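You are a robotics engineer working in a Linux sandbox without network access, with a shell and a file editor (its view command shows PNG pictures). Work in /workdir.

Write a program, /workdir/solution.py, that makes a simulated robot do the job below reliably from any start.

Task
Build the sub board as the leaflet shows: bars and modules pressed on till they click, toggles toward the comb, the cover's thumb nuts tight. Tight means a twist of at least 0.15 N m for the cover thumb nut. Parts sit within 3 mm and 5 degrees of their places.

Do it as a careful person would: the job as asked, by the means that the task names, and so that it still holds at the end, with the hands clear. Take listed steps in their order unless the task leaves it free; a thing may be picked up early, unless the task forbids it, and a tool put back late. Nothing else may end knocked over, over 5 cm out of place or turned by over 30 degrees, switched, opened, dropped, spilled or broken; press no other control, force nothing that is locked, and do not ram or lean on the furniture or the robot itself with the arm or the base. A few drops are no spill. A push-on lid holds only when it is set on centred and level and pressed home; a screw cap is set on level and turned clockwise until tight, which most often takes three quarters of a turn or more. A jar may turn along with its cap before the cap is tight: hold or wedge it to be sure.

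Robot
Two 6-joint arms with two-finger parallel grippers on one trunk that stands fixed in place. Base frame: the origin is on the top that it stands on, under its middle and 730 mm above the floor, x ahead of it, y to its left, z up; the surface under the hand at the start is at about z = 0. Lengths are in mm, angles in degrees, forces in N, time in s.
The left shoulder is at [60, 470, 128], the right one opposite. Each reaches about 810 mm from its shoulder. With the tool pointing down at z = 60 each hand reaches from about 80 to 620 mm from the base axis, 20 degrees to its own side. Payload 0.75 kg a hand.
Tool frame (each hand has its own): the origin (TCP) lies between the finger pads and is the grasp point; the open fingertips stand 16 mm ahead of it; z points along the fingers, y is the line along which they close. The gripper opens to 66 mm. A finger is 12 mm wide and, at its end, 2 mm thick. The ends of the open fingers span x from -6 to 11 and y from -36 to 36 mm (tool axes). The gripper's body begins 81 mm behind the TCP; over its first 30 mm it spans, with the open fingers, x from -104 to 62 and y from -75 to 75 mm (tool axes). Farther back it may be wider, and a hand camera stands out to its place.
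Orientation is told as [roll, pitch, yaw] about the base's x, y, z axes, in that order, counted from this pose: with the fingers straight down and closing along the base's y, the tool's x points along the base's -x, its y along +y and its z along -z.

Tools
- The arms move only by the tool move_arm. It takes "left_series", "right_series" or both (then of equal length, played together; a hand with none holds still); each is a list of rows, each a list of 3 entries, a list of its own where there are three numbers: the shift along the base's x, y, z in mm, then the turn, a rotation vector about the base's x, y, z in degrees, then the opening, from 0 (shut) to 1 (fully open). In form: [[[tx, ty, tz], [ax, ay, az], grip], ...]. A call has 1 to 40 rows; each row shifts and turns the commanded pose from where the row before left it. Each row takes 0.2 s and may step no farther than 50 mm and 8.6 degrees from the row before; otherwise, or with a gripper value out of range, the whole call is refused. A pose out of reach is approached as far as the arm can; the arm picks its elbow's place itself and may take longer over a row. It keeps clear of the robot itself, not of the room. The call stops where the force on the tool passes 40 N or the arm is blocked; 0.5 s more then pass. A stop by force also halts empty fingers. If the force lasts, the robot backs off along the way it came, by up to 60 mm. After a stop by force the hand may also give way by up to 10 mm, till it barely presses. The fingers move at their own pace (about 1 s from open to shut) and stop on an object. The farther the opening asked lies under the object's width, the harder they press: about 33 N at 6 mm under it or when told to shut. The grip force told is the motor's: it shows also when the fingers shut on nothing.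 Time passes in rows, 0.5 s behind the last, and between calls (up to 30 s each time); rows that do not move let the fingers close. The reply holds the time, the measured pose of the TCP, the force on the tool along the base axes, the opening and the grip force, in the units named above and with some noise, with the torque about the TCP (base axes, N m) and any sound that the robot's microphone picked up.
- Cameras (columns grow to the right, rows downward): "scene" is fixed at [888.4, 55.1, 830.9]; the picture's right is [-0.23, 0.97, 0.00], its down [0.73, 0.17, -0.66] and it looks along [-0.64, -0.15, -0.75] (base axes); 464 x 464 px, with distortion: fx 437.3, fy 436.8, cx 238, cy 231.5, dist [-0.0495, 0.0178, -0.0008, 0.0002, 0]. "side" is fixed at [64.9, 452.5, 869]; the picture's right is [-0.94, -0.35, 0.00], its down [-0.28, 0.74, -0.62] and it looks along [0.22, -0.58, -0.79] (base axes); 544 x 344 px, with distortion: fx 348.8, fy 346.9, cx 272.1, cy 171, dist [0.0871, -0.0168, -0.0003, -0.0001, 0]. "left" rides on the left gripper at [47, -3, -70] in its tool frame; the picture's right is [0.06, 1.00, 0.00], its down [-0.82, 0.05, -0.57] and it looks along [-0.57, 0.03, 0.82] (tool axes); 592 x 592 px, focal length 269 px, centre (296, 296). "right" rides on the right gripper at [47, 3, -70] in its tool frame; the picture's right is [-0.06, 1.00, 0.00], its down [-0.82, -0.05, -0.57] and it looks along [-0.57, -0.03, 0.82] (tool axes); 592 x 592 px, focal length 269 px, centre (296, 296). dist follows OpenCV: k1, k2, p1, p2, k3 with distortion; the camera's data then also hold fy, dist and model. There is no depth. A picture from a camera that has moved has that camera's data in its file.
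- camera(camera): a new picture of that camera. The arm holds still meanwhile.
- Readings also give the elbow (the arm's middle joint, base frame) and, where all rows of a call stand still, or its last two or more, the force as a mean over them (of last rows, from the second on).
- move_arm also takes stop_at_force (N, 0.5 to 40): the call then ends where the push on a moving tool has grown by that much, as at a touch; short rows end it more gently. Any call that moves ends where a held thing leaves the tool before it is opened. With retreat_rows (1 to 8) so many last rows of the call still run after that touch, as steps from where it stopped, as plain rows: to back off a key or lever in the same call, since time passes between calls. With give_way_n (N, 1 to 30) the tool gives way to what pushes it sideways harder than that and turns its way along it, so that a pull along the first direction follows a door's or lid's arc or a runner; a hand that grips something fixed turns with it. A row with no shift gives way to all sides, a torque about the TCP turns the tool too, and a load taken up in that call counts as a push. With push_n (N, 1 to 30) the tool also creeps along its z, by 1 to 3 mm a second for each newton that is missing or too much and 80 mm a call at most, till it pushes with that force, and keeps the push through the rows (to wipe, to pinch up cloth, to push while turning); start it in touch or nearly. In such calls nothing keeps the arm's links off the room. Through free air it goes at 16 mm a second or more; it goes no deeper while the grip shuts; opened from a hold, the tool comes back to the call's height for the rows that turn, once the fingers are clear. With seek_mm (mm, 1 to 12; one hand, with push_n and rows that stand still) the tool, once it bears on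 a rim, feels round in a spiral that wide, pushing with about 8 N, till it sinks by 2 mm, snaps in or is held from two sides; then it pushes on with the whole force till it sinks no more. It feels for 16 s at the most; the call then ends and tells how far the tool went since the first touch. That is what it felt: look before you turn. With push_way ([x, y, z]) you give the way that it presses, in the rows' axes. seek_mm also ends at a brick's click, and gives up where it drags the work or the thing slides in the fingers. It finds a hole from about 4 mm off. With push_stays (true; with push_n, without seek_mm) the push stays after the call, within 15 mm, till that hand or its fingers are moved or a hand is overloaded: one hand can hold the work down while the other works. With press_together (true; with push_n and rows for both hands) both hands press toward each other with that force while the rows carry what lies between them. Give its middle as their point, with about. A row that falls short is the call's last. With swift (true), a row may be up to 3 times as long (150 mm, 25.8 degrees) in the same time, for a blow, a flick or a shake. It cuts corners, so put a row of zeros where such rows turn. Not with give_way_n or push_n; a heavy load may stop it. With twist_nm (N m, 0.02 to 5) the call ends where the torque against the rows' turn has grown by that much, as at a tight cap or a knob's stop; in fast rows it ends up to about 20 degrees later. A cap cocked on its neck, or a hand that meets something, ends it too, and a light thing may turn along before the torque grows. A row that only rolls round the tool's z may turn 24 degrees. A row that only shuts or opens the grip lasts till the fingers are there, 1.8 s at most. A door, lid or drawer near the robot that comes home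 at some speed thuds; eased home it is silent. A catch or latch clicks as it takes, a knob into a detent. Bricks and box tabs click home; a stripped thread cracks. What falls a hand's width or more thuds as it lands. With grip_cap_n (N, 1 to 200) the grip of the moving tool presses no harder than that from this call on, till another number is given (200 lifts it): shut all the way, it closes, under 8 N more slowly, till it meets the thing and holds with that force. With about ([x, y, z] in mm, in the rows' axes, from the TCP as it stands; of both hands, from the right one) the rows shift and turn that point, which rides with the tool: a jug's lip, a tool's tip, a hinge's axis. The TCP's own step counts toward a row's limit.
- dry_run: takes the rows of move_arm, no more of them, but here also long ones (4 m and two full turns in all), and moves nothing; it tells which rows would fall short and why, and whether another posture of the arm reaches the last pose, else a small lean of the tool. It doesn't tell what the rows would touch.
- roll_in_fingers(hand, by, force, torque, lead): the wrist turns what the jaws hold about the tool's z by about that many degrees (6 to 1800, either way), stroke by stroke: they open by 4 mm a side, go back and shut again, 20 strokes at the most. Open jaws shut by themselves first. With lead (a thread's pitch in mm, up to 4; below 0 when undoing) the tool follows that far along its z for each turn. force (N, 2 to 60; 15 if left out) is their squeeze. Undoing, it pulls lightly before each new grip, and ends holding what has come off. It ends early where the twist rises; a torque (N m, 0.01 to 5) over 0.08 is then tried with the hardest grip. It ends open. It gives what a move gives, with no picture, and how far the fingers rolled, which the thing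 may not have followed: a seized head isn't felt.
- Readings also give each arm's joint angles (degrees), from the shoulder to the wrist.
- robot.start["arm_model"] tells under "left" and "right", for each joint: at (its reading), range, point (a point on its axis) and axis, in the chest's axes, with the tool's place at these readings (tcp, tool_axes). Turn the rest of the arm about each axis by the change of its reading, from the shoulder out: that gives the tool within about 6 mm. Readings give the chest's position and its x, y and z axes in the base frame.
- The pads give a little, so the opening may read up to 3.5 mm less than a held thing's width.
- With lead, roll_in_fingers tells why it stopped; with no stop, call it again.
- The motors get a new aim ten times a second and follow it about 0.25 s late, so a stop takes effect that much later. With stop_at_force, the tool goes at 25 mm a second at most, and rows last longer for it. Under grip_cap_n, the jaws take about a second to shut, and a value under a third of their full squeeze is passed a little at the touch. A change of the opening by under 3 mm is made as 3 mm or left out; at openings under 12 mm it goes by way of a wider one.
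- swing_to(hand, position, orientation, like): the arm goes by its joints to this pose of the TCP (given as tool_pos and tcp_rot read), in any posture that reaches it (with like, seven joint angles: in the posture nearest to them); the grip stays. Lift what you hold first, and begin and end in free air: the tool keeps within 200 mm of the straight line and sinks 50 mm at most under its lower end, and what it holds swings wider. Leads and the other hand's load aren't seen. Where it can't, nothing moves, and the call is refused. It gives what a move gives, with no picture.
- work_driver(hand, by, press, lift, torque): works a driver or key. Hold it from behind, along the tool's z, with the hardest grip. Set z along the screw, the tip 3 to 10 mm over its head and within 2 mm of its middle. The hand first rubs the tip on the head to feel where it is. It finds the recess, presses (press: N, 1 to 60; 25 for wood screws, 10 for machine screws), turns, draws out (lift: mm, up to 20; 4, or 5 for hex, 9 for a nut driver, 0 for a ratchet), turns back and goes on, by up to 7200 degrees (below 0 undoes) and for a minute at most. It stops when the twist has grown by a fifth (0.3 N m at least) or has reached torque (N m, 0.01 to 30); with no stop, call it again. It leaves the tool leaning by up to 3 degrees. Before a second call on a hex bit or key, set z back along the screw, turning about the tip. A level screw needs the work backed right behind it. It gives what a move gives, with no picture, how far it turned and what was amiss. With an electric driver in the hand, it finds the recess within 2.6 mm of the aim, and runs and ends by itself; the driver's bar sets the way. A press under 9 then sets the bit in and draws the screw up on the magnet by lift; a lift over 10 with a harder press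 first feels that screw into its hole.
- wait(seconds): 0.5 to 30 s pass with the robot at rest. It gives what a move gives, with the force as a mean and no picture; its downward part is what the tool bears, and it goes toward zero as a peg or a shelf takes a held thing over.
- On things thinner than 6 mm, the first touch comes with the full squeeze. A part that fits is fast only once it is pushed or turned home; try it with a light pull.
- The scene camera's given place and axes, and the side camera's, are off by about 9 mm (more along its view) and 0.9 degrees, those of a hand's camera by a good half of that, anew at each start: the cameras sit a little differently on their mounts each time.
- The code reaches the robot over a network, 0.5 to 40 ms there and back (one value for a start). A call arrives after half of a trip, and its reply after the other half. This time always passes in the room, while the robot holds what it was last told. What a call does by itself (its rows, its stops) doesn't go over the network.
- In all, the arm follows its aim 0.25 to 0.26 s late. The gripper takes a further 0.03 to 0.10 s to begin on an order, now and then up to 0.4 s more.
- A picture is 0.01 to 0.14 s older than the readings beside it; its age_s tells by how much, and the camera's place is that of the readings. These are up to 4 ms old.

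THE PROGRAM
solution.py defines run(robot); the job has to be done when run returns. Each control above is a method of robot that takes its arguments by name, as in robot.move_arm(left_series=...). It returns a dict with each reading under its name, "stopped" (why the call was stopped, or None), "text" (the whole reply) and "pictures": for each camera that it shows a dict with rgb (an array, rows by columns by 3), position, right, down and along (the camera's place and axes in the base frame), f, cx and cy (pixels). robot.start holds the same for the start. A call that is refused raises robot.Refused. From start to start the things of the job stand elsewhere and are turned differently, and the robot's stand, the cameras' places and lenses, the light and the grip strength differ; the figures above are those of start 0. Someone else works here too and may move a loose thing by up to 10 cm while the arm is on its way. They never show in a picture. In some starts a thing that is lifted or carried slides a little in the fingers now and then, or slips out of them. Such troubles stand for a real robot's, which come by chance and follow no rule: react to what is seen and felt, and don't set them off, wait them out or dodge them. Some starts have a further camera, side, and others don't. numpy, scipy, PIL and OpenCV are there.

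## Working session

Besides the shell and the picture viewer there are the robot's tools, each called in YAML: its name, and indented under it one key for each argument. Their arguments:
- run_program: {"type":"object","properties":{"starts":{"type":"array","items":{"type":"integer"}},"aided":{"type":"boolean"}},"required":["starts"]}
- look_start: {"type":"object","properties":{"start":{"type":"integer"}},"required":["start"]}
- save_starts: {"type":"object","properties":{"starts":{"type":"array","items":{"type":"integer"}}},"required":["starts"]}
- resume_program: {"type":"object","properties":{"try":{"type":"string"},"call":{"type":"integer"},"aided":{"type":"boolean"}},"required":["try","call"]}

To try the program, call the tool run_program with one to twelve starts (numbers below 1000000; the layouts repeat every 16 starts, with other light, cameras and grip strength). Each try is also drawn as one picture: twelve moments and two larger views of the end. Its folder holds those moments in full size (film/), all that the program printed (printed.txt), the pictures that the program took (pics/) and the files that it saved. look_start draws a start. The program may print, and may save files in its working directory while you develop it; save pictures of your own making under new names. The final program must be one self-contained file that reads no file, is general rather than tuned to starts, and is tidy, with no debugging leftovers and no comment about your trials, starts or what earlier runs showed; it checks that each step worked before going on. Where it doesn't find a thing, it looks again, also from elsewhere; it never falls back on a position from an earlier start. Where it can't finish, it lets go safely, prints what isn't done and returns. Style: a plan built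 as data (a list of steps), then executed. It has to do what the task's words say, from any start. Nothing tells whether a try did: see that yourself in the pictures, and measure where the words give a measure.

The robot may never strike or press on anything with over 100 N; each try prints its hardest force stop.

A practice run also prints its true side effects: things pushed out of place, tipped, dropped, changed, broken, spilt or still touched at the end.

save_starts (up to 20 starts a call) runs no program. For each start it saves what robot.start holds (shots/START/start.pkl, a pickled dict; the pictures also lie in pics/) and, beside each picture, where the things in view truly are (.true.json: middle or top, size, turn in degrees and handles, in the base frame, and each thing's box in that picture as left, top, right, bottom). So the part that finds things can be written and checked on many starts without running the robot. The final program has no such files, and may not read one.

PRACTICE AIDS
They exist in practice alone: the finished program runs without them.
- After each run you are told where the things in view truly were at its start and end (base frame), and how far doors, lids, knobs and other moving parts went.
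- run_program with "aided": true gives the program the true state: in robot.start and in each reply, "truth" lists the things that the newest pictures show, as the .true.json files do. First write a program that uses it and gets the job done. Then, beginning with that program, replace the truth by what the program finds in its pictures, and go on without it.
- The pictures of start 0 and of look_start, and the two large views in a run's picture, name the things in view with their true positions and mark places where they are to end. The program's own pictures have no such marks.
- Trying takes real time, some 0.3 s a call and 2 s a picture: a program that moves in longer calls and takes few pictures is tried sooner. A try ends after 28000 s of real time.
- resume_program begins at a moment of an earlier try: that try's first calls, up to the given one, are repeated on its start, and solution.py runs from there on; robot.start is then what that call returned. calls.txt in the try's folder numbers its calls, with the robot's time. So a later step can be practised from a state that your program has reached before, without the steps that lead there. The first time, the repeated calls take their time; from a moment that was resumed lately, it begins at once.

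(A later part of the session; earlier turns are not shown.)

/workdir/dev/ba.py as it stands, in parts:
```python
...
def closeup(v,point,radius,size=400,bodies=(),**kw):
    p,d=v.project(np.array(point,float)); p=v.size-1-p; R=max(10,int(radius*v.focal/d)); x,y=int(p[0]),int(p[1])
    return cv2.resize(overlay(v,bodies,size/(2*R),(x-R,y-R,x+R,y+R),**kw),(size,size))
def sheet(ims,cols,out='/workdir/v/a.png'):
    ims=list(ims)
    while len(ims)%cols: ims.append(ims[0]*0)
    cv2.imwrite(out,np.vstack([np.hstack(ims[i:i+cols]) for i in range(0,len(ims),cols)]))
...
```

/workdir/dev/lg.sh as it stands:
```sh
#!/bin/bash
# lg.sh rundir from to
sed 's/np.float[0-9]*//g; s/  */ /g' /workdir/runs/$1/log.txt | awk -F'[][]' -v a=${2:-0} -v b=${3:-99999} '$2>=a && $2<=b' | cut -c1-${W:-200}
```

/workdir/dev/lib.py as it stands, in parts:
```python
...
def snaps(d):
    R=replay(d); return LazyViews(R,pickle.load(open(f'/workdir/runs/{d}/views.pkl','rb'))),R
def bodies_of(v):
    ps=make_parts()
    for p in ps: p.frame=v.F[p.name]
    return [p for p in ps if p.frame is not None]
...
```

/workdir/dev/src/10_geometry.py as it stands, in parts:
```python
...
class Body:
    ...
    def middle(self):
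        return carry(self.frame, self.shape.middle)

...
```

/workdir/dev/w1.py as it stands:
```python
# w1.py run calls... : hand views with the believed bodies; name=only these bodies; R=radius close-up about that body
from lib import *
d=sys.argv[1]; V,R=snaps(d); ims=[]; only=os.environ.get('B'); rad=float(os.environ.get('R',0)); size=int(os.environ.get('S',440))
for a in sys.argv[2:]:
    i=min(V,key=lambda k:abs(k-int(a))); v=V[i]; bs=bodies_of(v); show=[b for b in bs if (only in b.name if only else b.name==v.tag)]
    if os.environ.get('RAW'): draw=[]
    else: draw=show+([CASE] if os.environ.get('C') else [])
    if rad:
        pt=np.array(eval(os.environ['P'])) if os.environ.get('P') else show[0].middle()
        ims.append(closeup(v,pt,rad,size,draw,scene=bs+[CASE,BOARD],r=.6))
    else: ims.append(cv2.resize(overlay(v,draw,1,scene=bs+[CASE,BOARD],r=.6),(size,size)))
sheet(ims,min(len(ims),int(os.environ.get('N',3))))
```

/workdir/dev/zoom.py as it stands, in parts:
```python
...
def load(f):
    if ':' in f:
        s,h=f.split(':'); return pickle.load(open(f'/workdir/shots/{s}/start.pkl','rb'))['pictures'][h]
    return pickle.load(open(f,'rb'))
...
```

```bash
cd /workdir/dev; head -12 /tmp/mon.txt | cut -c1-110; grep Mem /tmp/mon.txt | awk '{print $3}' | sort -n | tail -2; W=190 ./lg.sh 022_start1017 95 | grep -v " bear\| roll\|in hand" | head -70
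```

```text
18:33:21
Mem:            3984         426        3403          13         392        3557
  RSS CMD
14496 /process_api --firecracker-init --addr 0.0.0.0:2024 --max-ws-buffer-size 32768 --block-local-c
18:33:51
Mem:            3984         377        3452          13         392        3606
  RSS CMD
14508 /process_api --firecracker-init --addr 0.0.0.0:2024 --max-ws-buffer-size 32768 --block-local-c
18:34:21
Mem:            3984         696        3121          13         404        3287
2852
3023
[95] examine cable entry 2 [((0.97), (0.78)), ((0.94), (0.79))] 0.76 52.74 [-22.14 -0.11 0.15 0.66 176.62 1.15]
[95] LEG cable entry 2 right [ 2.8 -0. 11.5] False [ 289.82 -280.05 20.5 ] [ 311.25 -280. 20.35] 3.46
[99] examine cable entry 2 [((0.97), (0.72)), ((0.98), (0.64))] 0.65 74.66 [ 0.27 -0.06 -0.54 0.47 -5.91 -0.19]
[102] descent [ 0.4 -0.13 0. -0.17 0.15 -0.04] [1.9 1.5 3.5]
[103] grip 35.20 36 [ 0.86 0.13 1.72 0.03 -0.05 0.09] [-0.41 -0.2 -1.71 -0.2 0.2 -0.14]
[109] set down [-0.73 -0.42 -2.05 0.01 0.3 0.46] [-1.5 -0.1 19.8]
[112] LEG cable entry 2 right [ 2.8 -0. 11.5] False [ 311.96 -279.64 20.35] [ 120. -160. -0.1] 45.00
[117] examine cable entry 2 [((0.94), (0.71)), ((0.98), (0.75))] 0.71 51.78 [ -21.67 0.14 0.51 -0.89 -179.98 -0.05]
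[117] LEG cable entry 2 right [-2.8 0. 11.5] False [ 290.29 -279.5 20.86] [ 311.25 -280. 20.35] 0.03
[121] examine cable entry 2 [((0.97), (0.71)), ((0.97), (0.7))] 0.71 75.03 [ 0.08 -0.03 -0.3 0.1 0.05 -0.09]
[124] descent [-0.83 -0.33 -0.5 -0.01 -0.08 0.3 ] [1.8 1.3 3.5]
[125] grip 35.20 36 [-0.45 0.58 0.81 -0.01 -0.08 0.3 ] [-0.39 -0.91 -1.31 -0. -0.01 -0.01]
[131] set down [-0.53 0.14 -0.91 -0.17 -0.05 -0.1 ] [-1. -2.5 18.2]
[134] LEG cable entry 2 right [-2.8 0. 11.5] False [ 311.79 -280.13 20.35] [ 120. -160. -0.1] 45.00
[139] examine cable entry 2 [((0.98), (0.76)), ((0.95), (0.77))] 0.75 53.24 [-21.85 0.13 0.16 -0.25 176.98 2.33]
[139] LEG cable entry 2 right [ 2.8 -0. 11.5] False [ 289.94 -280. 20.51] [ 311.25 -280. 20.35] 3.36
[143] examine cable entry 2 [((0.96), (0.73)), ((0.97), (0.64))] 0.66 75.27 [ 0.11 -0.11 -0.47 -0.84 -4.1 -0.15]
[146] descent [ 0.24 0.2 -0.24 0.28 0.15 0.2 ] [1.2 1.1 4.3]
[147] grip 35.20 36 [0.16 0.43 0.96 0.38 0.06 0.01] [ 0.11 -0.2 -1.2 -0.1 0.09 0.18]
[153] set down [-0.21 0.42 -1.15 -0. 0.14 0.3 ] [-1.5 -2. 17.7]
[156] LEG cable entry 2 right [ 2.8 -0. 11.5] False [ 311.46 -280.47 20.35] [ 120. -160. -0.1] 45.00
[161] examine cable entry 2 [((0.96), (0.72)), ((0.96), (0.81))] 0.71 52.03 [ -22.28 0.41 1.04 0.57 -178.17 -0.8 ]
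[161] LEG cable entry 2 right [-2.8 0. 11.5] False [ 289.18 -280.06 21.39] [ 311.25 -280. 20.35] 1.90
[165] examine cable entry 2 [((0.98), (0.63)), ((0.97), (0.67))] 0.64 74.64 [ 22.54 0.12 -0.08 -1.39 176.69 2.04]
[165] LEG cable entry 2 right [ 2.8 -0. 11.5] False [ 311.71 -279.94 21.31] [ 120. -160. -0.1] 46.47
[169] examine cable entry 2 [((0.95), (0.7)), ((0.95), (0.73))] 0.68 51.98 [ -22.41 -0.23 -0.52 1.35 -178.54 -1.29]
[169] LEG cable entry 2 right [-2.8 0. 11.5] False [ 289.3 -280.16 20.79] [ 311.25 -280. 20.35] 0.03
[173] examine cable entry 2 [((0.97), (0.63)), ((0.98), (0.67))] 0.64 75.51 [ 22.5 0.18 0.74 -0.65 178.05 1.08]
[173] LEG cable entry 2 right [ 2.8 -0. 11.5] False [ 311.8 -279.98 21.53] [ 120. -160. -0.1] 46.96
[177] examine cable entry 2 [((0.95), (0.71)), ((0.94), (0.75))] 0.70 51.26 [ -22.49 -0.12 -0.74 0.69 -178.06 -1.11]
[177] LEG cable entry 2 right [-2.8 0. 11.5] False [ 289.31 -280.1 20.79] [ 311.25 -280. 20.35] 0.05
[181] examine cable entry 2 [((0.98), (0.62)), ((0.96), (0.67))] 0.62 75.58 [ 22.47 0.12 0.83 -1.08 177.67 0.92]
[181] LEG cable entry 2 right [ 2.8 -0. 11.5] False [ 311.79 -279.98 21.62] [ 120. -160. -0.1] 47.34
[185] examine cable entry 2 [((0.94), (0.7)), ((0.97), (0.73))] 0.67 52.09 [ -22.46 -0.15 -0.83 1.02 -177.66 -0.97]
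[185] LEG cable entry 2 right [-2.8 0. 11.5] False [ 289.32 -280.13 20.79] [ 311.25 -280. 20.35] 0.08
[189] examine cable entry 2 [((0.97), (0.62)), ((0.97), (0.65))] 0.59 74.78 [ 22.49 0.13 0.84 -1.04 177.77 1.06]
[189] LEG cable entry 2 right [ 2.8 -0. 11.5] False [ 311.81 -280. 21.63] [ 120. -160. -0.1] 47.23
[193] examine cable entry 2 [((0.93), (0.68)), ((0.94), (0.74))] 0.72 52.28 [ -22.51 -0.17 -0.89 1.17 -177.75 -1.01]
[193] LEG cable entry 2 right [-2.8 0. 11.5] False [ 289.3 -280.17 20.74] [ 311.25 -280. 20.35] 0.05
[197] examine cable entry 2 [((0.97), (0.6)), ((0.97), (0.64))] 0.60 75.05 [ 22.5 0.17 0.93 -1.09 177.09 1.51]
[197] LEG cable entry 2 right [ 2.8 -0. 11.5] False [ 311.8 -280. 21.67] [ 120. -160. -0.1] 47.89
[201] examine cable entry 2 [((0.94), (0.69)), ((0.93), (0.78))] 0.72 51.70 [ -22.61 -0.1 -0.58 1.35 -176.45 -4.24]
[201] LEG cable entry 2 right [-2.8 0. 11.5] False [ 289.2 -280.1 21.09] [ 311.25 -280. 20.35] 1.93
[205] examine cable entry 2 [((0.98), (0.62)), ((0.96), (0.65))] 0.62 75.37 [ 22.56 0.06 0.31 -1.28 177.27 4.61]
[205] LEG cable entry 2 right [ 2.8 -0. 11.5] False [ 311.75 -280.04 21.4 ] [ 120. -160. -0.1] 47.07
[209] examine cable entry 2 [((0.93), (0.71)), ((0.95), (0.75))] 0.70 52.03 [ -22.46 -0.14 -0.6 0.98 -177.91 -1.89]
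[210] cpu 66.24
```

```bash
cd /workdir/dev; ./lg.sh 022_start1020 | grep CHECKPOINT | tail -2;  W=260 ./lg.sh 022_start1020 900 | grep -v " bear\| roll\|in hand\|regrip" | tail -70 | head -50
```

```text
[721] CHECKPOINT sub board cover
[923] CHECKPOINT cover thumb nut
[1000] SAID ["right hand out of reach, approached as far as the arm can: row 29 (row 29: the arm would meet the robot's body; short by 5.0 mm and 0.0 degrees)"]
[1001] SAID ["right hand out of reach, approached as far as the arm can: row 9 (row 9: the arm would meet the robot's body; short by 26.0 mm and 0.0 degrees)"]
[1002] SAID ["right hand out of reach, approached as far as the arm can: row 11 (row 11: the arm would meet the robot's body; short by 27.0 mm and 0.0 degrees)"]
[1002] MISHAP cover thumb nut the way is blocked
[1002] LEG cover thumb nut 0 right [ 0. -0. 10.5] False [ 171.18 -411.92 -0.02] [ 350. -480. 14.96] 15.02
[1004] SAID ["right hand out of reach, approached as far as the arm can: row 8 (row 8: the arm would meet the robot's body; short by 3.0 mm and 0.0 degrees)"]
[1005] SAID ["right hand out of reach, approached as far as the arm can: row 10 (row 10: the arm would meet the robot's body; short by 11.0 mm and 0.0 degrees)"]
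[1006] SAID ["right hand out of reach, approached as far as the arm can: row 12 (row 12: the arm would meet the robot's body; short by 11.0 mm and 0.0 degrees)"]
[1008] SAID ["right hand out of reach, approached as far as the arm can: row 30 (row 30: the arm would meet the robot's body; short by 6.0 mm and 0.0 degrees)"]
[1009] SAID ["right hand out of reach, approached as far as the arm can: row 9 (row 9: the arm would meet the robot's body; short by 31.0 mm and 0.0 degrees)"]
[1010] SAID ["right hand out of reach, approached as far as the arm can: row 11 (row 11: the arm would meet the robot's body; short by 27.0 mm and 0.0 degrees)"]
[1010] MISHAP cover thumb nut the way is blocked
[1010] LEG cover thumb nut 0 right [ 0. 0. 10.5] False [ 171.18 -411.92 -0.02] [ 430. -480. 14.96] 16.96
[1016] SAID ["right hand out of reach, approached as far as the arm can: row 29 (row 29: the arm would meet the robot's body; short by 6.0 mm and 0.0 degrees)"]
[1017] SAID ["right hand out of reach, approached as far as the arm can: row 9 (row 9: the arm would meet the robot's body; short by 29.0 mm and 0.0 degrees)"]
[1018] SAID ["right hand out of reach, approached as far as the arm can: row 11 (row 11: the arm would meet the robot's body; short by 18.0 mm and 0.0 degrees)"]
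[1018] MISHAP cover thumb nut the way is blocked
[1018] LEG cover thumb nut 0 right [ 0. -0. 10.5] False [ 171.18 -411.92 -0.02] [ 350. -480. 14.96] 15.02
[1020] SAID ["right hand out of reach, approached as far as the arm can: row 9 (row 9: the arm would meet the robot's body; short by 10.0 mm and 0.0 degrees)"]
[1021] SAID ["right hand out of reach, approached as far as the arm can: row 10 (row 10: the arm would meet the robot's body; short by 12.0 mm and 0.0 degrees)"]
[1022] SAID ["right hand out of reach, approached as far as the arm can: row 12 (row 12: the arm would meet the robot's body; short by 11.0 mm and 0.0 degrees)"]
[1024] SAID ["right hand out of reach, approached as far as the arm can: row 30 (row 30: the arm would meet the robot's body; short by 6.0 mm and 0.0 degrees)"]
[1025] SAID ["right hand out of reach, approached as far as the arm can: row 9 (row 9: the arm would meet the robot's body; short by 29.0 mm and 0.0 degrees)"]
[1026] SAID ["right hand out of reach, approached as far as the arm can: row 10 (row 10: the arm would meet the robot's body; short by 4.0 mm and 0.0 degrees)"]
[1026] MISHAP cover thumb nut the way is blocked
[1026] LEG cover thumb nut 0 right [ 0. 0. 10.5] False [ 171.18 -411.92 -0.02] [ 430. -480. 14.96] 16.96
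[1032] SAID ["right hand out of reach, approached as far as the arm can: row 29 (row 29: the arm would meet the robot's body; short by 5.0 mm and 0.0 degrees)"]
[1033] SAID ["right hand out of reach, approached as far as the arm can: row 9 (row 9: the arm would meet the robot's body; short by 27.0 mm and 0.0 degrees)"]
[1034] SAID ["right hand out of reach, approached as far as the arm can: row 11 (row 11: the arm would meet the robot's body; short by 26.0 mm and 0.0 degrees)"]
[1034] MISHAP cover thumb nut the way is blocked
[1034] LEG cover thumb nut 0 right [ 0. -0. 10.5] False [ 171.18 -411.92 -0.02] [ 350. -480. 14.96] 15.02
[1036] SAID ["right hand out of reach, approached as far as the arm can: row 8 (row 8: the arm would meet the robot's body; short by 4.0 mm and 0.0 degrees)"]
[1037] SAID ["right hand out of reach, approached as far as the arm can: row 10 (row 10: the arm would meet the robot's body; short by 12.0 mm and 0.0 degrees)"]
[1038] SAID ["right hand out of reach, approached as far as the arm can: row 12 (row 12: the arm would meet the robot's body; short by 10.0 mm and 0.0 degrees)"]
[1040] SAID ["right hand out of reach, approached as far as the arm can: row 30 (row 30: the arm would meet the robot's body; short by 6.0 mm and 0.0 degrees)"]
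[1041] SAID ["right hand out of reach, approached as far as the arm can: row 9 (row 9: the arm would meet the robot's body; short by 32.0 mm and 0.0 degrees)"]
[1042] SAID ["right hand out of reach, approached as far as the arm can: row 10 (row 10: the arm would meet the robot's body; short by 4.0 mm and 0.0 degrees)"]
[1042] MISHAP cover thumb nut the way is blocked
[1042] LEG cover thumb nut 0 right [ 0. 0. 10.5] False [ 171.18 -411.92 -0.02] [ 430. -480. 14.96] 16.96
[1048] SAID ["right hand out of reach, approached as far as the arm can: row 29 (row 29: the arm would meet the robot's body; short by 5.0 mm and 0.0 degrees)"]
[1049] SAID ["right hand out of reach, approached as far as the arm can: row 9 (row 9: the arm would meet the robot's body; short by 26.0 mm and 0.0 degrees)"]
[1050] SAID ["right hand out of reach, approached as far as the arm can: row 11 (row 11: the arm would meet the robot's body; short by 16.0 mm and 0.0 degrees)"]
[1050] MISHAP cover thumb nut the way is blocked
[1050] LEG cover thumb nut 0 right [ 0. -0. 10.5] False [ 171.18 -411.92 -0.02] [ 350. -480. 14.96] 15.02
[1052] SAID ["right hand out of reach, approached as far as the arm can: row 9 (row 9: the arm would meet the robot's body; short by 9.0 mm and 0.0 degrees)"]
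[1053] SAID ["right hand out of reach, approached as far as the arm can: row 10 (row 10: the arm would meet the robot's body; short by 12.0 mm and 0.0 degrees)"]
[1054] SAID ["right hand out of reach, approached as far as the arm can: row 11 (row 11: the arm would meet the robot's body; short by 12.0 mm and 0.0 degrees)"]
[1056] SAID ["right hand out of reach, approached as far as the arm can: row 30 (row 30: the arm would meet the robot's body; short by 4.0 mm and 0.0 degrees)"]
[1057] SAID ["right hand out of reach, approached as far as the arm can: row 9 (row 9: the arm would meet the robot's body; short by 31.0 mm and 0.0 degrees)"]
[1058] SAID ["right hand out of reach, approached as far as the arm can: row 11 (row 11: the arm would meet the robot's body; short by 27.0 mm and 0.0 degrees)"]
```

```bash
cd /workdir/dev; W=230 ./lg.sh 022_start1020 923 975 | grep -v " bear\| roll\|in hand\|regrip" | head -40; B="entry 2" R=32 S=330 N=4 python3 w1.py 022_start1017 93 95 97 99 115 117 119 121 137 139 159 161 && echo ok
```

```text
[923] RESULT cover thumb nut 1 0.60 0.76 [ 0.4 0.07 -2.37 0.58 -0.21 0. ] []
[923] CHECKPOINT cover thumb nut
[923] LEG cover thumb nut 0 right [ 0. -0. 10.5] False [ 171.18 -411.92 -0.02] [ 350. -480. 14.96] 15.02
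[924] SAID ["right hand out of reach, approached as far as the arm can: row 20 (row 20: the arm would meet the robot's body; short by 9.0 mm and 0.0 degrees)"]
[925] SAID ["right hand out of reach, approached as far as the arm can: row 10 (row 10: the arm would meet the robot's body; short by 9.0 mm and 0.0 degrees)"]
[926] SAID ["right hand out of reach, approached as far as the arm can: row 12 (row 12: the arm would meet the robot's body; short by 10.0 mm and 0.0 degrees)"]
[928] SAID ["right hand out of reach, approached as far as the arm can: row 2 (row 2: the arm would meet the robot's body; short by 1.0 mm and 5.0 degrees)"]
[929] SAID ["right hand out of reach, approached as far as the arm can: row 27 (row 27: the arm would meet the robot's body; short by 29.0 mm and 0.0 degrees)"]
[930] SAID ["right hand out of reach, approached as far as the arm can: row 10 (row 10: the arm would meet the robot's body; short by 4.0 mm and 0.0 degrees)"]
[930] MISHAP cover thumb nut the way is blocked
[930] LEG cover thumb nut 0 right [ 0. -0. 10.5] False [ 171.18 -411.92 -0.02] [ 350. -480. 14.96] 15.02
[932] SAID ["right hand out of reach, approached as far as the arm can: row 2 (row 2: the arm would meet the robot's body; short by 1.0 mm and 5.0 degrees)"]
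[933] SAID ["right hand out of reach, approached as far as the arm can: row 23 (row 23: the arm would meet the robot's body; short by 9.0 mm and 0.0 degrees)"]
[934] SAID ["right hand out of reach, approached as far as the arm can: row 12 (row 12: the arm would meet the robot's body; short by 9.0 mm and 0.0 degrees)"]
[936] SAID ["right hand out of reach, approached as far as the arm can: row 12 (row 12: the arm would meet the robot's body; short by 1.0 mm and 3.0 degrees)"]
[937] SAID ["right hand out of reach, approached as far as the arm can: row 13 (row 13: the arm would meet the robot's body; short by 29.0 mm and 0.0 degrees)"]
[938] SAID ["right hand out of reach, approached as far as the arm can: row 10 (row 10: the arm would meet the robot's body; short by 6.0 mm and 0.0 degrees)"]
[938] MISHAP cover thumb nut the way is blocked
[938] LEG cover thumb nut 0 right [ 0. -0. 10.5] False [ 171.18 -411.92 -0.02] [ 350. -480. 14.96] 15.02
[940] SAID ["right hand out of reach, approached as far as the arm can: row 10 (row 10: the arm would meet the robot's body; short by 2.0 mm and 7.0 degrees)"]
[941] SAID ["right hand out of reach, approached as far as the arm can: row 16 (row 16: the arm would meet the robot's body; short by 10.0 mm and 0.0 degrees)"]
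[942] SAID ["right hand out of reach, approached as far as the arm can: row 12 (row 12: the arm would meet the robot's body; short by 10.0 mm and 0.0 degrees)"]
[944] SAID ["right hand out of reach, approached as far as the arm can: row 12 (row 12: the arm would meet the robot's body; short by 1.0 mm and 5.0 degrees)"]
[945] SAID ["right hand out of reach, approached as far as the arm can: row 13 (row 13: the arm would meet the robot's body; short by 31.0 mm and 0.0 degrees)"]
[946] SAID ["right hand out of reach, approached as far as the arm can: row 11 (row 11: the arm would meet the robot's body; short by 28.0 mm and 0.0 degrees)"]
[946] MISHAP cover thumb nut the way is blocked
[946] LEG cover thumb nut 0 right [ 0. 0. 10.5] False [ 171.18 -411.92 -0.02] [ 430. -480. 14.96] 16.96
[952] SAID ["right hand out of reach, approached as far as the arm can: row 29 (row 29: the arm would meet the robot's body; short by 5.0 mm and 0.0 degrees)"]
[953] SAID ["right hand out of reach, approached as far as the arm can: row 9 (row 9: the arm would meet the robot's body; short by 26.0 mm and 0.0 degrees)"]
[954] SAID ["right hand out of reach, approached as far as the arm can: row 11 (row 11: the arm would meet the robot's body; short by 29.0 mm and 0.0 degrees)"]
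[954] MISHAP cover thumb nut the way is blocked
[954] LEG cover thumb nut 0 right [ 0. -0. 10.5] False [ 171.18 -411.92 -0.02] [ 350. -480. 14.96] 15.02
[956] SAID ["right hand out of reach, approached as far as the arm can: row 9 (row 9: the arm would meet the robot's body; short by 9.0 mm and 0.0 degrees)"]
[957] SAID ["right hand out of reach, approached as far as the arm can: row 10 (row 10: the arm would meet the robot's body; short by 11.0 mm and 0.0 degrees)"]
[958] SAID ["right hand out of reach, approached as far as the arm can: row 12 (row 12: the arm would meet the robot's body; short by 12.0 mm and 0.0 degrees)"]
[960] SAID ["right hand out of reach, approached as far as the arm can: row 30 (row 30: the arm would meet the robot's body; short by 6.0 mm and 0.0 degrees)"]
[961] SAID ["right hand out of reach, approached as far as the arm can: row 9 (row 9: the arm would meet the robot's body; short by 31.0 mm and 0.0 degrees)"]
[962] SAID ["right hand out of reach, approached as far as the arm can: row 11 (row 11: the arm would meet the robot's body; short by 28.0 mm and 0.0 degrees)"]
[962] MISHAP cover thumb nut the way is blocked
[962] LEG cover thumb nut 0 right [ 0. 0. 10.5] False [ 171.18 -411.92 -0.02] [ 430. -480. 14.96] 16.96
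ok
```

View /workdir/v/a.png

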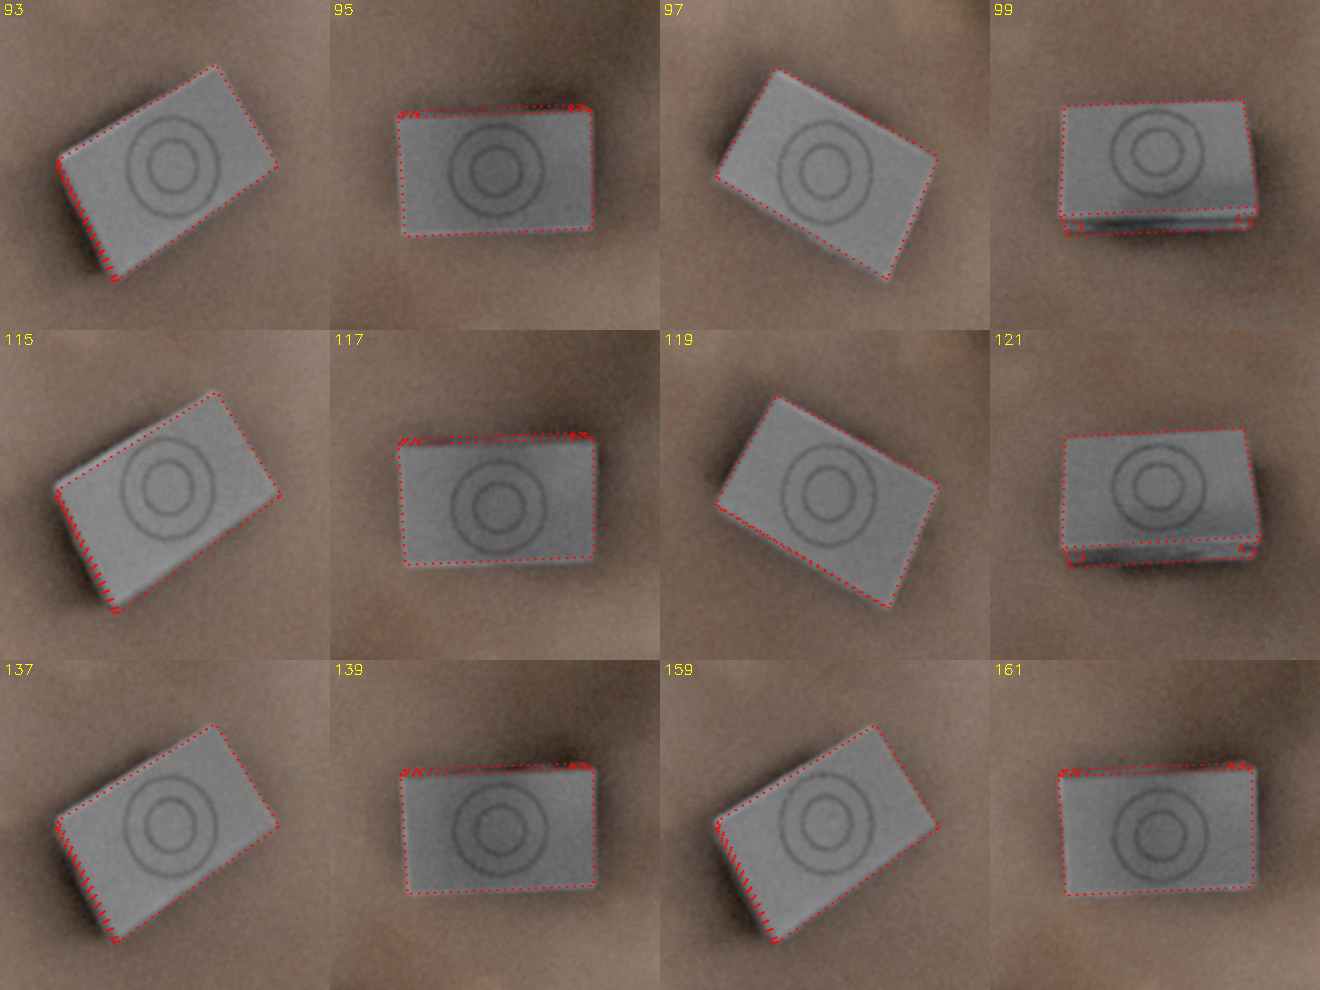

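```bash
cd /workdir/dev; cat lib.py | head -80; python3 - <<'E'
import json,glob
for n in range(16):
    t=json.load(open(glob.glob(f'/workdir/shots/{n}/pics/*scene.true.json')[0]))
    t=t if isinstance(t,list) else t.get('things',t)
    print(n,[(x.get('tilt'),int((x.get('centre') or x.get('middle'))[2])) for x in t if 'entry' in x['name']])
print([x for x in t if 'entry' in x['name']][0])
E
```

```text
import sys,glob,pickle,os,time
for _f in sorted(glob.glob('/workdir/dev/src/*.py')): exec(compile(open(_f).read(),_f,'exec'))
np.set_printoptions(precision=2,suppress=True,linewidth=220)
_s=open('/workdir/dev/ba.py').read(); exec(_s[_s.index('def overlay'):_s.index('class Par')])
def start(n): return pickle.load(open(f'/workdir/shots/{n}/start.pkl','rb'))
def unpack(p): return dict(p,rgb=cv2.imdecode(p['rgb'],1))
def replay(d): return pickle.load(open(f'/workdir/runs/{d}/replay.pkl','rb'))
def rundir(pat): return os.path.basename(sorted(glob.glob(f'/workdir/runs/{pat}'))[-1])
def survey(n):
    """views of layout n"""
    d=rundir(f'01[12]_start{112+n}'); R=replay(d); out,base,mounts,bases=pickle.load(open(f'/workdir/runs/{d}/views.pkl','rb')); vs=[]
    for side,i,frame,bl,loc,j in out:
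        v=View(unpack(R[i][2]['pictures'][side]),frame,bl); v.side=side; v.name=f'{n}{side[0]}{len(vs)}'; v.located=loc; vs.append(v)
    return vs,bases,R
import re
def truth(n):
    txt=open('/workdir/truth_all.txt').read().split('== start ')[1:]; sh={2:-50,10:50,11:50,13:50}.get(n,0); out=[]
    for l in [t for t in txt if int(t.split()[0])==n][0].splitlines()[1:]:
        m=re.match(r'\s*(.*?) (\[.*?\]) (\[.*?\]) (\S+) (\S+) (\[.*?\])',l)
        out.append((m[1],np.array(eval(m[2]),float)-[0,sh,0],float(m[4]),float(m[5])))
    return out
def versus(name,shape,frame,T):
    c=carry(frame,shape.middle); ts=[t for t in T if t[0] in name]; t=min(ts,key=lambda t:np.linalg.norm(t[1]-c))
    return c-t[1],t[3],angle(frame[:3,2],Z),t[2],np.degrees(np.arctan2(-frame[1,1],-frame[0,1]))
class LazyViews:
    def __init__(s,R,rows): s.R=R; s.rows={r[1]:r for r in rows}
    def __iter__(s): return iter(s.rows)
    def __contains__(s,i): return i in s.rows
    def __getitem__(s,i):
        tag,i,side,frame,bl,F,*more=s.rows[i]
        v=View(unpack(s.R[i][2]['pictures'][side]),frame,bl); v.name=str(i); v.tag=tag; v.i=i; v.F=F; v.side=side; v.more=more; return v
    def values(s): return (s[i] for i in s.rows)
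    def items(s): return ((i,s[i]) for i in s.rows)
def snaps(d):
    R=replay(d); return LazyViews(R,pickle.load(open(f'/workdir/runs/{d}/views.pkl','rb'))),R
def bodies_of(v):
    ps=make_parts()
    for p in ps: p.frame=v.F[p.name]
    return [p for p in ps if p.frame is not None]
def track(d,side):
    R=replay(d); S=np.array([60,470 if side=='left' else -470,127.9])
    def rd(r): return pose(r[side+'_tool_pos'],Rotation.from_euler('xyz',r[side+'_tcp_rot'],degrees=True).as_matrix()@FINGERS_DOWN)
    cmd=rd(R[0][2]); out=[]
    for i,(name,kw,r) in enumerate(R):
        if name!='move_arm' or side+'_series' not in kw: continue
        if r['stopped']: break
        path=[solve_joints(S,cmd)]
        for t,a,g in kw[side+'_series']: cmd=nudged(cmd,np.r_[t,a]); path.append(solve_joints(S,cmd))
        q=solve_joints(S,rd(r)); out.append((i,np.array(path),q,np.r_[r[side+'_ft_force'],r[side+'_wrist_torque']],r['time'],gravity_load(S,q)))
    return out
def dbg(*a): pass
0 [(0, 12), (0, 27), (0, 27)]
1 [(0, 12), (0, 12), (0, 27)]
2 [(0, 27), (0, 12), (0, 27)]
3 [(0, 27), (0, 12), (0, 27)]
4 [(0, 12), (0, 27), (0, 27)]
5 [(0, 27), (0, 12), (0, 12)]
6 [(0, 12), (0, 12), (0, 27)]
7 [(0, 12), (0, 12), (36, 20)]
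8 [(0, 12), (0, 27), (0, 27)]
9 [(0, 12), (90, 6), (0, 27)]
10 [(0, 12), (0, 12), (0, 27)]
11 [(90, 6), (37, 20), (0, 27)]
12 [(0, 27), (0, 27), (0, 27)]
13 [(0, 12), (0, 12), (0, 27)]
14 [(0, 12), (0, 27), (0, 27)]
15 [(0, 12), (0, 12), (0, 27)]
{'name': 'cable entry', 'centre': [155.0, -316.0, 12.0], 'size': [36.0, 11.0, 23.0], 'yaw': 91.0, 'tilt': 0, 'foot_top_z': [0.0, 23.0], 'box': [138, 255, 153, 269]}
```

```bash
cd /workdir/dev; cat src/30_vision.py
```

```text
# ----------------------------------------------------------------------------------------------
# Pictures, and fitting shapes to their edges
# ----------------------------------------------------------------------------------------------
class View:
    """A picture, its camera's frame, and the fingers that stand in front of it."""

    def __init__(self, picture, frame, blinds=()):
        self.rgb = np.asarray(picture['rgb'], np.float32)
        self.focal = picture['f']
        self.centre = np.array([picture['cx'], picture['cy']]) - 0.5
        if np.any(picture.get('dist', 0)):
            lens = np.array([[self.focal, 0, self.centre[0]], [0, picture['fy'], self.centre[1]], [0, 0, 1]])
            ideal = lens.copy()
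            ideal[1, 1] = self.focal
            self.rgb = cv2.undistort(self.rgb, lens, np.asarray(picture['dist'], float), None, ideal)
        self.size = np.array(self.rgb.shape[1::-1])
        self.frame, self.blinds, self.located = frame, blinds, False

    @property
    def eye(self):
        return self.frame[:3, 3]

    def project(self, points):
        local = carry(inverse(self.frame), points)
        depth = local[..., 2]
        return self.centre + self.focal * local[..., :2] / np.maximum(depth, 1e-3)[..., None], depth

    def inside(self, pixels, margin=0):
        return np.all((pixels >= margin) & (pixels <= self.size - 1 - margin), axis=-1)

    def local_rays(self, pixels):
        return np.c_[(pixels - self.centre) / self.focal, np.ones(len(pixels))]

    def rays(self, pixels):
        return self.local_rays(pixels) @ self.frame[:3, :3].T

    def blind_depth(self, pixels):
        """How far along each pixel's ray a finger begins."""
        rays, depth = self.local_rays(pixels), np.full(len(pixels), np.inf)
        for planes in self.blinds:
            rate = rays @ planes[:, :3].T
            reach = -planes[:, 3] / np.where(np.abs(rate) < 1e-9, 1e-9, rate)
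            enter = np.where(rate < 0, reach, 0).max(1)
            leave = np.where(rate >= 0, reach, np.inf).min(1)
            depth = np.where(enter < leave, np.minimum(depth, enter), depth)
        return depth

    def sample(self, pixels):
        grid = pixels.astype(np.float32).reshape(len(pixels), -1, 2)
        values = cv2.remap(self.rgb, grid, None, cv2.INTER_LINEAR, borderMode=cv2.BORDER_REPLICATE)
        return values.reshape(pixels.shape[:-1] + (3,))


Edges = namedtuple('Edges', 'points tangents owner contrast weight')


def even_out(edges):
    """Lessens the weight of long straight edges, whose points all share one error."""
    lines = np.c_[edges.tangents, np.cross(edges.points, edges.tangents)]
    which = np.unique(np.round(lines, 2), axis=0, return_inverse=True)[1].ravel()
    edges.weight[:] *= np.maximum(np.bincount(which, edges.weight)[which] / 3, 1) ** -0.75


def image_normals(view, points, tangents):
    pixels, depth = view.project(points)
    way = unit(view.project(points + 0.1 * tangents)[0] - pixels)
    return pixels, np.c_[-way[:, 1], way[:, 0]], depth


def seen_edges(view, body, scene, most=700):
    """The body's edge points that show in the view, and the change of colour expected across each."""
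    points, tangents, owner = body.shape.edges(carry(inverse(body.frame), view.eye))
    world, way = carry(body.frame, points), tangents @ body.frame[:3, :3].T
    pixels, normals, depth = image_normals(view, world, way)
    length = np.linalg.norm(np.cross(way, unit(world - view.eye)), axis=1) * body.shape.spacing * view.focal
    length /= np.maximum(depth, 1)
    rows = np.flatnonzero(view.inside(pixels, 4) & (depth > 15) & (length > 0.25))
    rows = rows[::len(rows) // (4 * most) + 1]
    across = np.array([-1.4, -0.12, 0.12, 1.4])
    probes = (pixels[rows, None] + across[:, None] * normals[rows, None]).reshape(-1, 2)
    hits = cast([body] + [b for b in scene if b.name != body.name], view.eye, view.rays(probes))
    reach, material, own = hits.depth.reshape(-1, 4), hits.material.reshape(-1, 4), hits.body.reshape(-1, 4) == 0
    facing, depth = hits.normal.reshape(-1, 4, 3), depth[rows]
    reach = np.minimum(reach, 1e5)

    def differ(i, j, jump):
        return ((material[:, i] != material[:, j]) | ((facing[:, i] * facing[:, j]).sum(1) < 0.6)
                | (np.abs(reach[:, i] - reach[:, j]) > jump))

    stroke = owner[rows] < 0
    slack = 0.5 + depth / 200
    on_it = ((np.abs(reach[:, 1:3] - depth[:, None]) < slack[:, None]) & own[:, 1:3]).any(1)
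    good = on_it & (reach[:, 1:3].min(1) > depth - slack) & (stroke | differ(1, 2, 2 * slack))
    wide = (pixels[rows, None] + np.array([-3, 3])[:, None] * normals[rows, None]).reshape(-1, 2)
    good &= view.blind_depth(wide).reshape(-1, 2).min(1) > depth
    colour = PALETTE[material] * (0.65 + 0.35 * facing[..., 2:])
    contrast = np.log(colour[:, 2] / colour[:, 1])
    same = material[:, 1] == material[:, 2]
    contrast[(material[:, 1:3] < 0).any(1) | stroke] = 0
    weight = np.minimum(length[rows] / 4, 1.0) * np.where(same & ~stroke, 0.4, 1.0)
    weight *= np.where(differ(0, 1, 12 * slack) | differ(2, 3, 12 * slack), 0.25, 1.0)
    keep = np.flatnonzero(good)
    keep = keep[::len(keep) // most + 1]
    rows = rows[keep]
    return Edges(points[rows], tangents[rows], owner[rows], contrast[keep], weight[keep])


STEP = 0.5


def edge_profiles(view, pixels, normals, edges, span):
    """How well the picture shows each edge, at half-pixel steps across it."""
    steps = np.arange(-span - 2.5, span + 2.6, STEP)
    spots = pixels[:, None] + steps[:, None] * normals[:, None]
    along = 1.3 * np.c_[normals[:, 1], -normals[:, 0]][:, None]
    colour = (view.sample(spots) + view.sample(spots + along) + view.sample(spots - along)) / 3
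    x = np.arange(-5, 6) * STEP
    bell = np.exp(-x ** 2 / (2 * 0.7 ** 2))
    level = cv2.filter2D(colour, -1, np.full((1, 11), 1 / 11))[:, 5:-5] + 25
    slope = cv2.filter2D(colour, -1, (x * bell / (x * x * bell).sum())[None])[:, 5:-5]
    slope /= cv2.blur(level, (21, 1))
    size = np.linalg.norm(edges.contrast, axis=1)[:, None]
    signed = (slope * unit(edges.contrast)[:, None]).sum(2)
    vague = np.clip(1 - size / 1.2, 0.1, 1)
    response = np.maximum(signed, 0) * (1 - vague) + vague * np.linalg.norm(slope, axis=2)
    dark = edges.owner < 0
    if dark.any():
        curve = (x * x - (x * x * bell).sum() / bell.sum()) * bell
        ridge = cv2.filter2D(colour[dark], -1, (curve / np.abs(curve).sum())[None])[:, 5:-5] / level[dark]
        response[dark] = 3 * np.maximum(ridge.mean(2), 0)
    return response ** 2 / (response ** 2 + 0.06 ** 2), response


def profile_peaks(quality, response, span):
    """Offsets of the profiles' peaks, and their strength (zero where there is no peak)."""
    left, mid, right = response[:, :-2], response[:, 1:-1], response[:, 2:]
    peak = (mid > left) & (mid >= right)
    fine = np.where(peak, 0.5 * (right - left) / np.maximum(2 * mid - left - right, 1e-9), 0)
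    places = (np.arange(1, response.shape[1] - 1) + fine) * STEP - span
    beside = cv2.dilate(mid, np.ones((1, 11), np.uint8))
    strength = np.where(peak, quality[:, 1:-1] * mid / np.maximum(beside, 1e-9), 0)
    best = np.argsort(-strength, axis=1)[:, :8]
    return np.take_along_axis(places, best, 1), np.take_along_axis(strength, best, 1)


def edge_rates(view, world, normals, pivot):
    """Pixels that each edge point moves across its edge as its body is nudged about pivot."""
    local = carry(inverse(view.frame), world)
    push = np.c_[normals, -(normals * local[:, :2]).sum(1) / local[:, 2]] * (view.focal / local[:, 2:])
    push = push @ view.frame[:3, :3].T
    return np.c_[push, np.cross(world - pivot, push) * RAD]


def match_peaks(places, strength, expected, width):
    """Each edge point's likeliest offset, and how far to trust it."""
    odds = strength * np.exp(-0.5 * ((places - expected[:, None]) / width) ** 2)
    best = odds.argmax(1)
    rows = np.arange(len(best))
    return places[rows, best], odds[rows, best] ** 2 / (odds.sum(1) + 0.15) ** 2 * 1.3, odds[rows, best]


Fit = namedtuple('Fit', 'step spread score support')
PIXEL_NOISE = 1.3


def fit_step(rates, weight, quality, response, span, mean, spread, rng, search, thorough):
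    """The small step, near a prior, that best lays edge points on their peaks."""
    places, strength = profile_peaks(quality, response, span)
    stiffness = np.linalg.inv(spread)
    starts = [np.zeros(6)]
    if search:
        some = np.arange(len(weight))[::len(weight) // 250 + 1]
        blur = max(1.2, span / 12)
        soft = cv2.GaussianBlur(cv2.dilate(quality[some], np.ones((1, 3), np.uint8)), (0, 1), blur / STEP)
        trials = mean + rng.normal(size=(search, 6)) @ np.linalg.cholesky(spread).T
        for narrow in (0.35, 0.15, 0):
            moves = trials @ rates[some].T
            index = np.clip(np.rint((moves + span) / STEP), 0, soft.shape[1] - 1).astype(int)
            worth = (soft[np.arange(len(some)), index] * (np.abs(moves) < span)) @ weight[some]
            worth *= 1 - 0.004 * (((trials - mean) @ stiffness) * (trials - mean)).sum(1)
            order, leaders = np.argsort(-worth)[:300], []
            while len(order) and len(leaders) < (24 if narrow else 5):
                leaders.append(order[0])
                order = order[np.sqrt(((moves[order] - moves[order[0]]) ** 2).mean(1)) > blur]
            trials = trials[leaders]
            if narrow:
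                jitter = rng.normal(size=(len(trials), search // 40, 6)) @ np.linalg.cholesky(spread).T
                jitter[:, 0] = 0
                trials = (trials[:, None] + narrow * jitter).reshape(-1, 6)
        starts += list(trials)

    def refined(step, widths):
        for width in widths:
            target, trust, _ = match_peaks(places, strength, rates @ step, width)
            scaled = rates.T * (trust * weight / PIXEL_NOISE ** 2)
            total = scaled @ rates + stiffness
            step = np.linalg.solve(total, scaled @ target + stiffness @ mean)
        score = match_peaks(places, strength, rates @ step, 0.8)[2] @ weight
        worth = score - 0.25 * (step - mean) @ stiffness @ (step - mean)
        return worth, Fit(step, np.linalg.inv(total), score / weight.sum(), weight.sum())

    fits = [refined(step, (2.5, 2.0, 1.5, 1.2, 1.0, 0.8) if search else (1.5, 1.2, 1.0, 0.8, 0.8)) for step in starts]
    best = max(fits, key=lambda fit: fit[0])[1]
    if thorough:
        sizes, ways = np.linalg.eigh(best.spread)
        fits += [refined(best.step + k * np.sqrt(sizes[i]) * ways[:, i], (1.0, 1.0, 0.8, 0.8))
                 for i in (-1, -2) for k in (-12, -9, -6, -4, 4, 6, 9, 12)]
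    return max(fits, key=lambda fit: fit[0])[1]


def fit_frame(start, spread, measure, search=2000, rounds=3, thorough=False):
    """Fits a frame near start. measure(frame, span) gives rates, weights and profiles of edge points."""
    rng, frame, fit = np.random.default_rng(1), start, Fit(np.zeros(6), spread, 0.0, 0.0)
    wide = spread
    for k in range(rounds):
        hunt = search if k == 0 or (k == 1 and np.trace(wide) > 0) else 0
        found = measure(frame, wide if hunt else None)
        if found is None:
            return start, Fit(np.zeros(6), spread, 0.0, 0.0)
        rates, weight, quality, response, span = found
        mean = offset(start, frame)
        fit = fit_step(rates, weight, quality, response, span, mean if k == 0 or not hunt else 0 * mean,
                       wide if hunt else spread, rng, hunt, thorough and k < 2)
        frame = nudged(frame, fit.step)
        wide = spread * (0.12 if span > 14 and k == 0 and rounds > 3 else 0)
    return frame, fit


def measure_edges(groups, spread, sign=1):
    """Profiles for groups of (view, world points, world tangents, edges, pivot)."""
    placed = []
    for view, world, way, edges, pivot in groups:
        if len(world):
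            pixels, normals, _ = image_normals(view, world, way)
            placed.append((view, pixels, normals, edges, sign * edge_rates(view, world, normals, pivot)))
    if sum(len(p[1]) for p in placed) < 8:
        return None
    rates = np.vstack([p[4] for p in placed])
    span = 5
    if spread is not None:
        span = int(np.clip(2.6 * np.percentile(np.sqrt(((rates @ spread) * rates).sum(1)), 80) + 2, 6, 60))
    profiles = [edge_profiles(*p[:4], span) for p in placed]
    return (rates, np.concatenate([p[3].weight for p in placed]), np.vstack([p[0] for p in profiles]),
            np.vstack([p[1] for p in profiles]), span)


def edge_group(view, body, scene, pivot, most=700):
    edges = seen_edges(view, body, scene, most)
    return view, carry(body.frame, edges.points), edges.tangents @ body.frame[:3, :3].T, edges, pivot


def fit_camera(view, marks, scene, spread, search=2000, rounds=3):
    """Moves the view's camera so that the marks, bodies with known places, match the picture."""
    def measure(frame, wide):
        view.frame = frame
        return measure_edges([edge_group(view, mark, scene, view.eye) for mark in marks], wide, -1)

    view.frame, fit = fit_frame(view.frame, spread, measure, search, rounds)
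    return fit


def fit_body(views, body, scene, spread, search=2000, rounds=3, thorough=False):
    """The body's frame that matches the views best. It turns about its middle, as spread says."""
    centre = pose(body.shape.middle)

    def measure(frame, wide):
        trial = body.moved(frame @ inverse(centre))
        groups = [edge_group(view, trial, scene, frame[:3, 3], 400) for view in views]
        for group in groups if thorough else ():
            even_out(group[3])
        return measure_edges(groups, wide)

    frame, fit = fit_frame(body.frame @ centre, spread, measure, search, rounds, thorough)
    return frame @ inverse(centre), fit


def doubt(shift, rotation, axes=np.eye(3)):
    """A covariance for nudges, from standard deviations along and about the given axes."""
    both = np.kron(np.eye(2), axes)
    return both @ np.diag(np.r_[np.ones(3) * shift, np.ones(3) * rotation] ** 2) @ both.T
```

```bash
cd /workdir/dev; cat > z1.py <<'E'
# close-ups of entries at examine time
from lib import *
ims=[]
for d in sys.argv[1:]:
    V,R=snaps(d); n=0
    for l in open(f'/workdir/runs/{d}/log.txt'):
        m=re.match(r'\[(\d+)\] examine (cable entry \d)',l)
        if not m: continue
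        i=int(m[1]); n+=1
        if n>int(os.environ.get('M',2)): break
        for k in sorted(k for k in V if k<=i)[-2:]:
            v=V[k]; b=[b for b in bodies_of(v) if b.name==m[2]][0]
            im=closeup(v,b.middle(),26,300,[],scene=[b],r=.6); ims.append(im)
sheet(ims,5)
E
M=2 python3 z1.py 022_start1012 022_start1016 022_start1008 022_start1019 022_start1011 && echo ok
```

```text
ok
```

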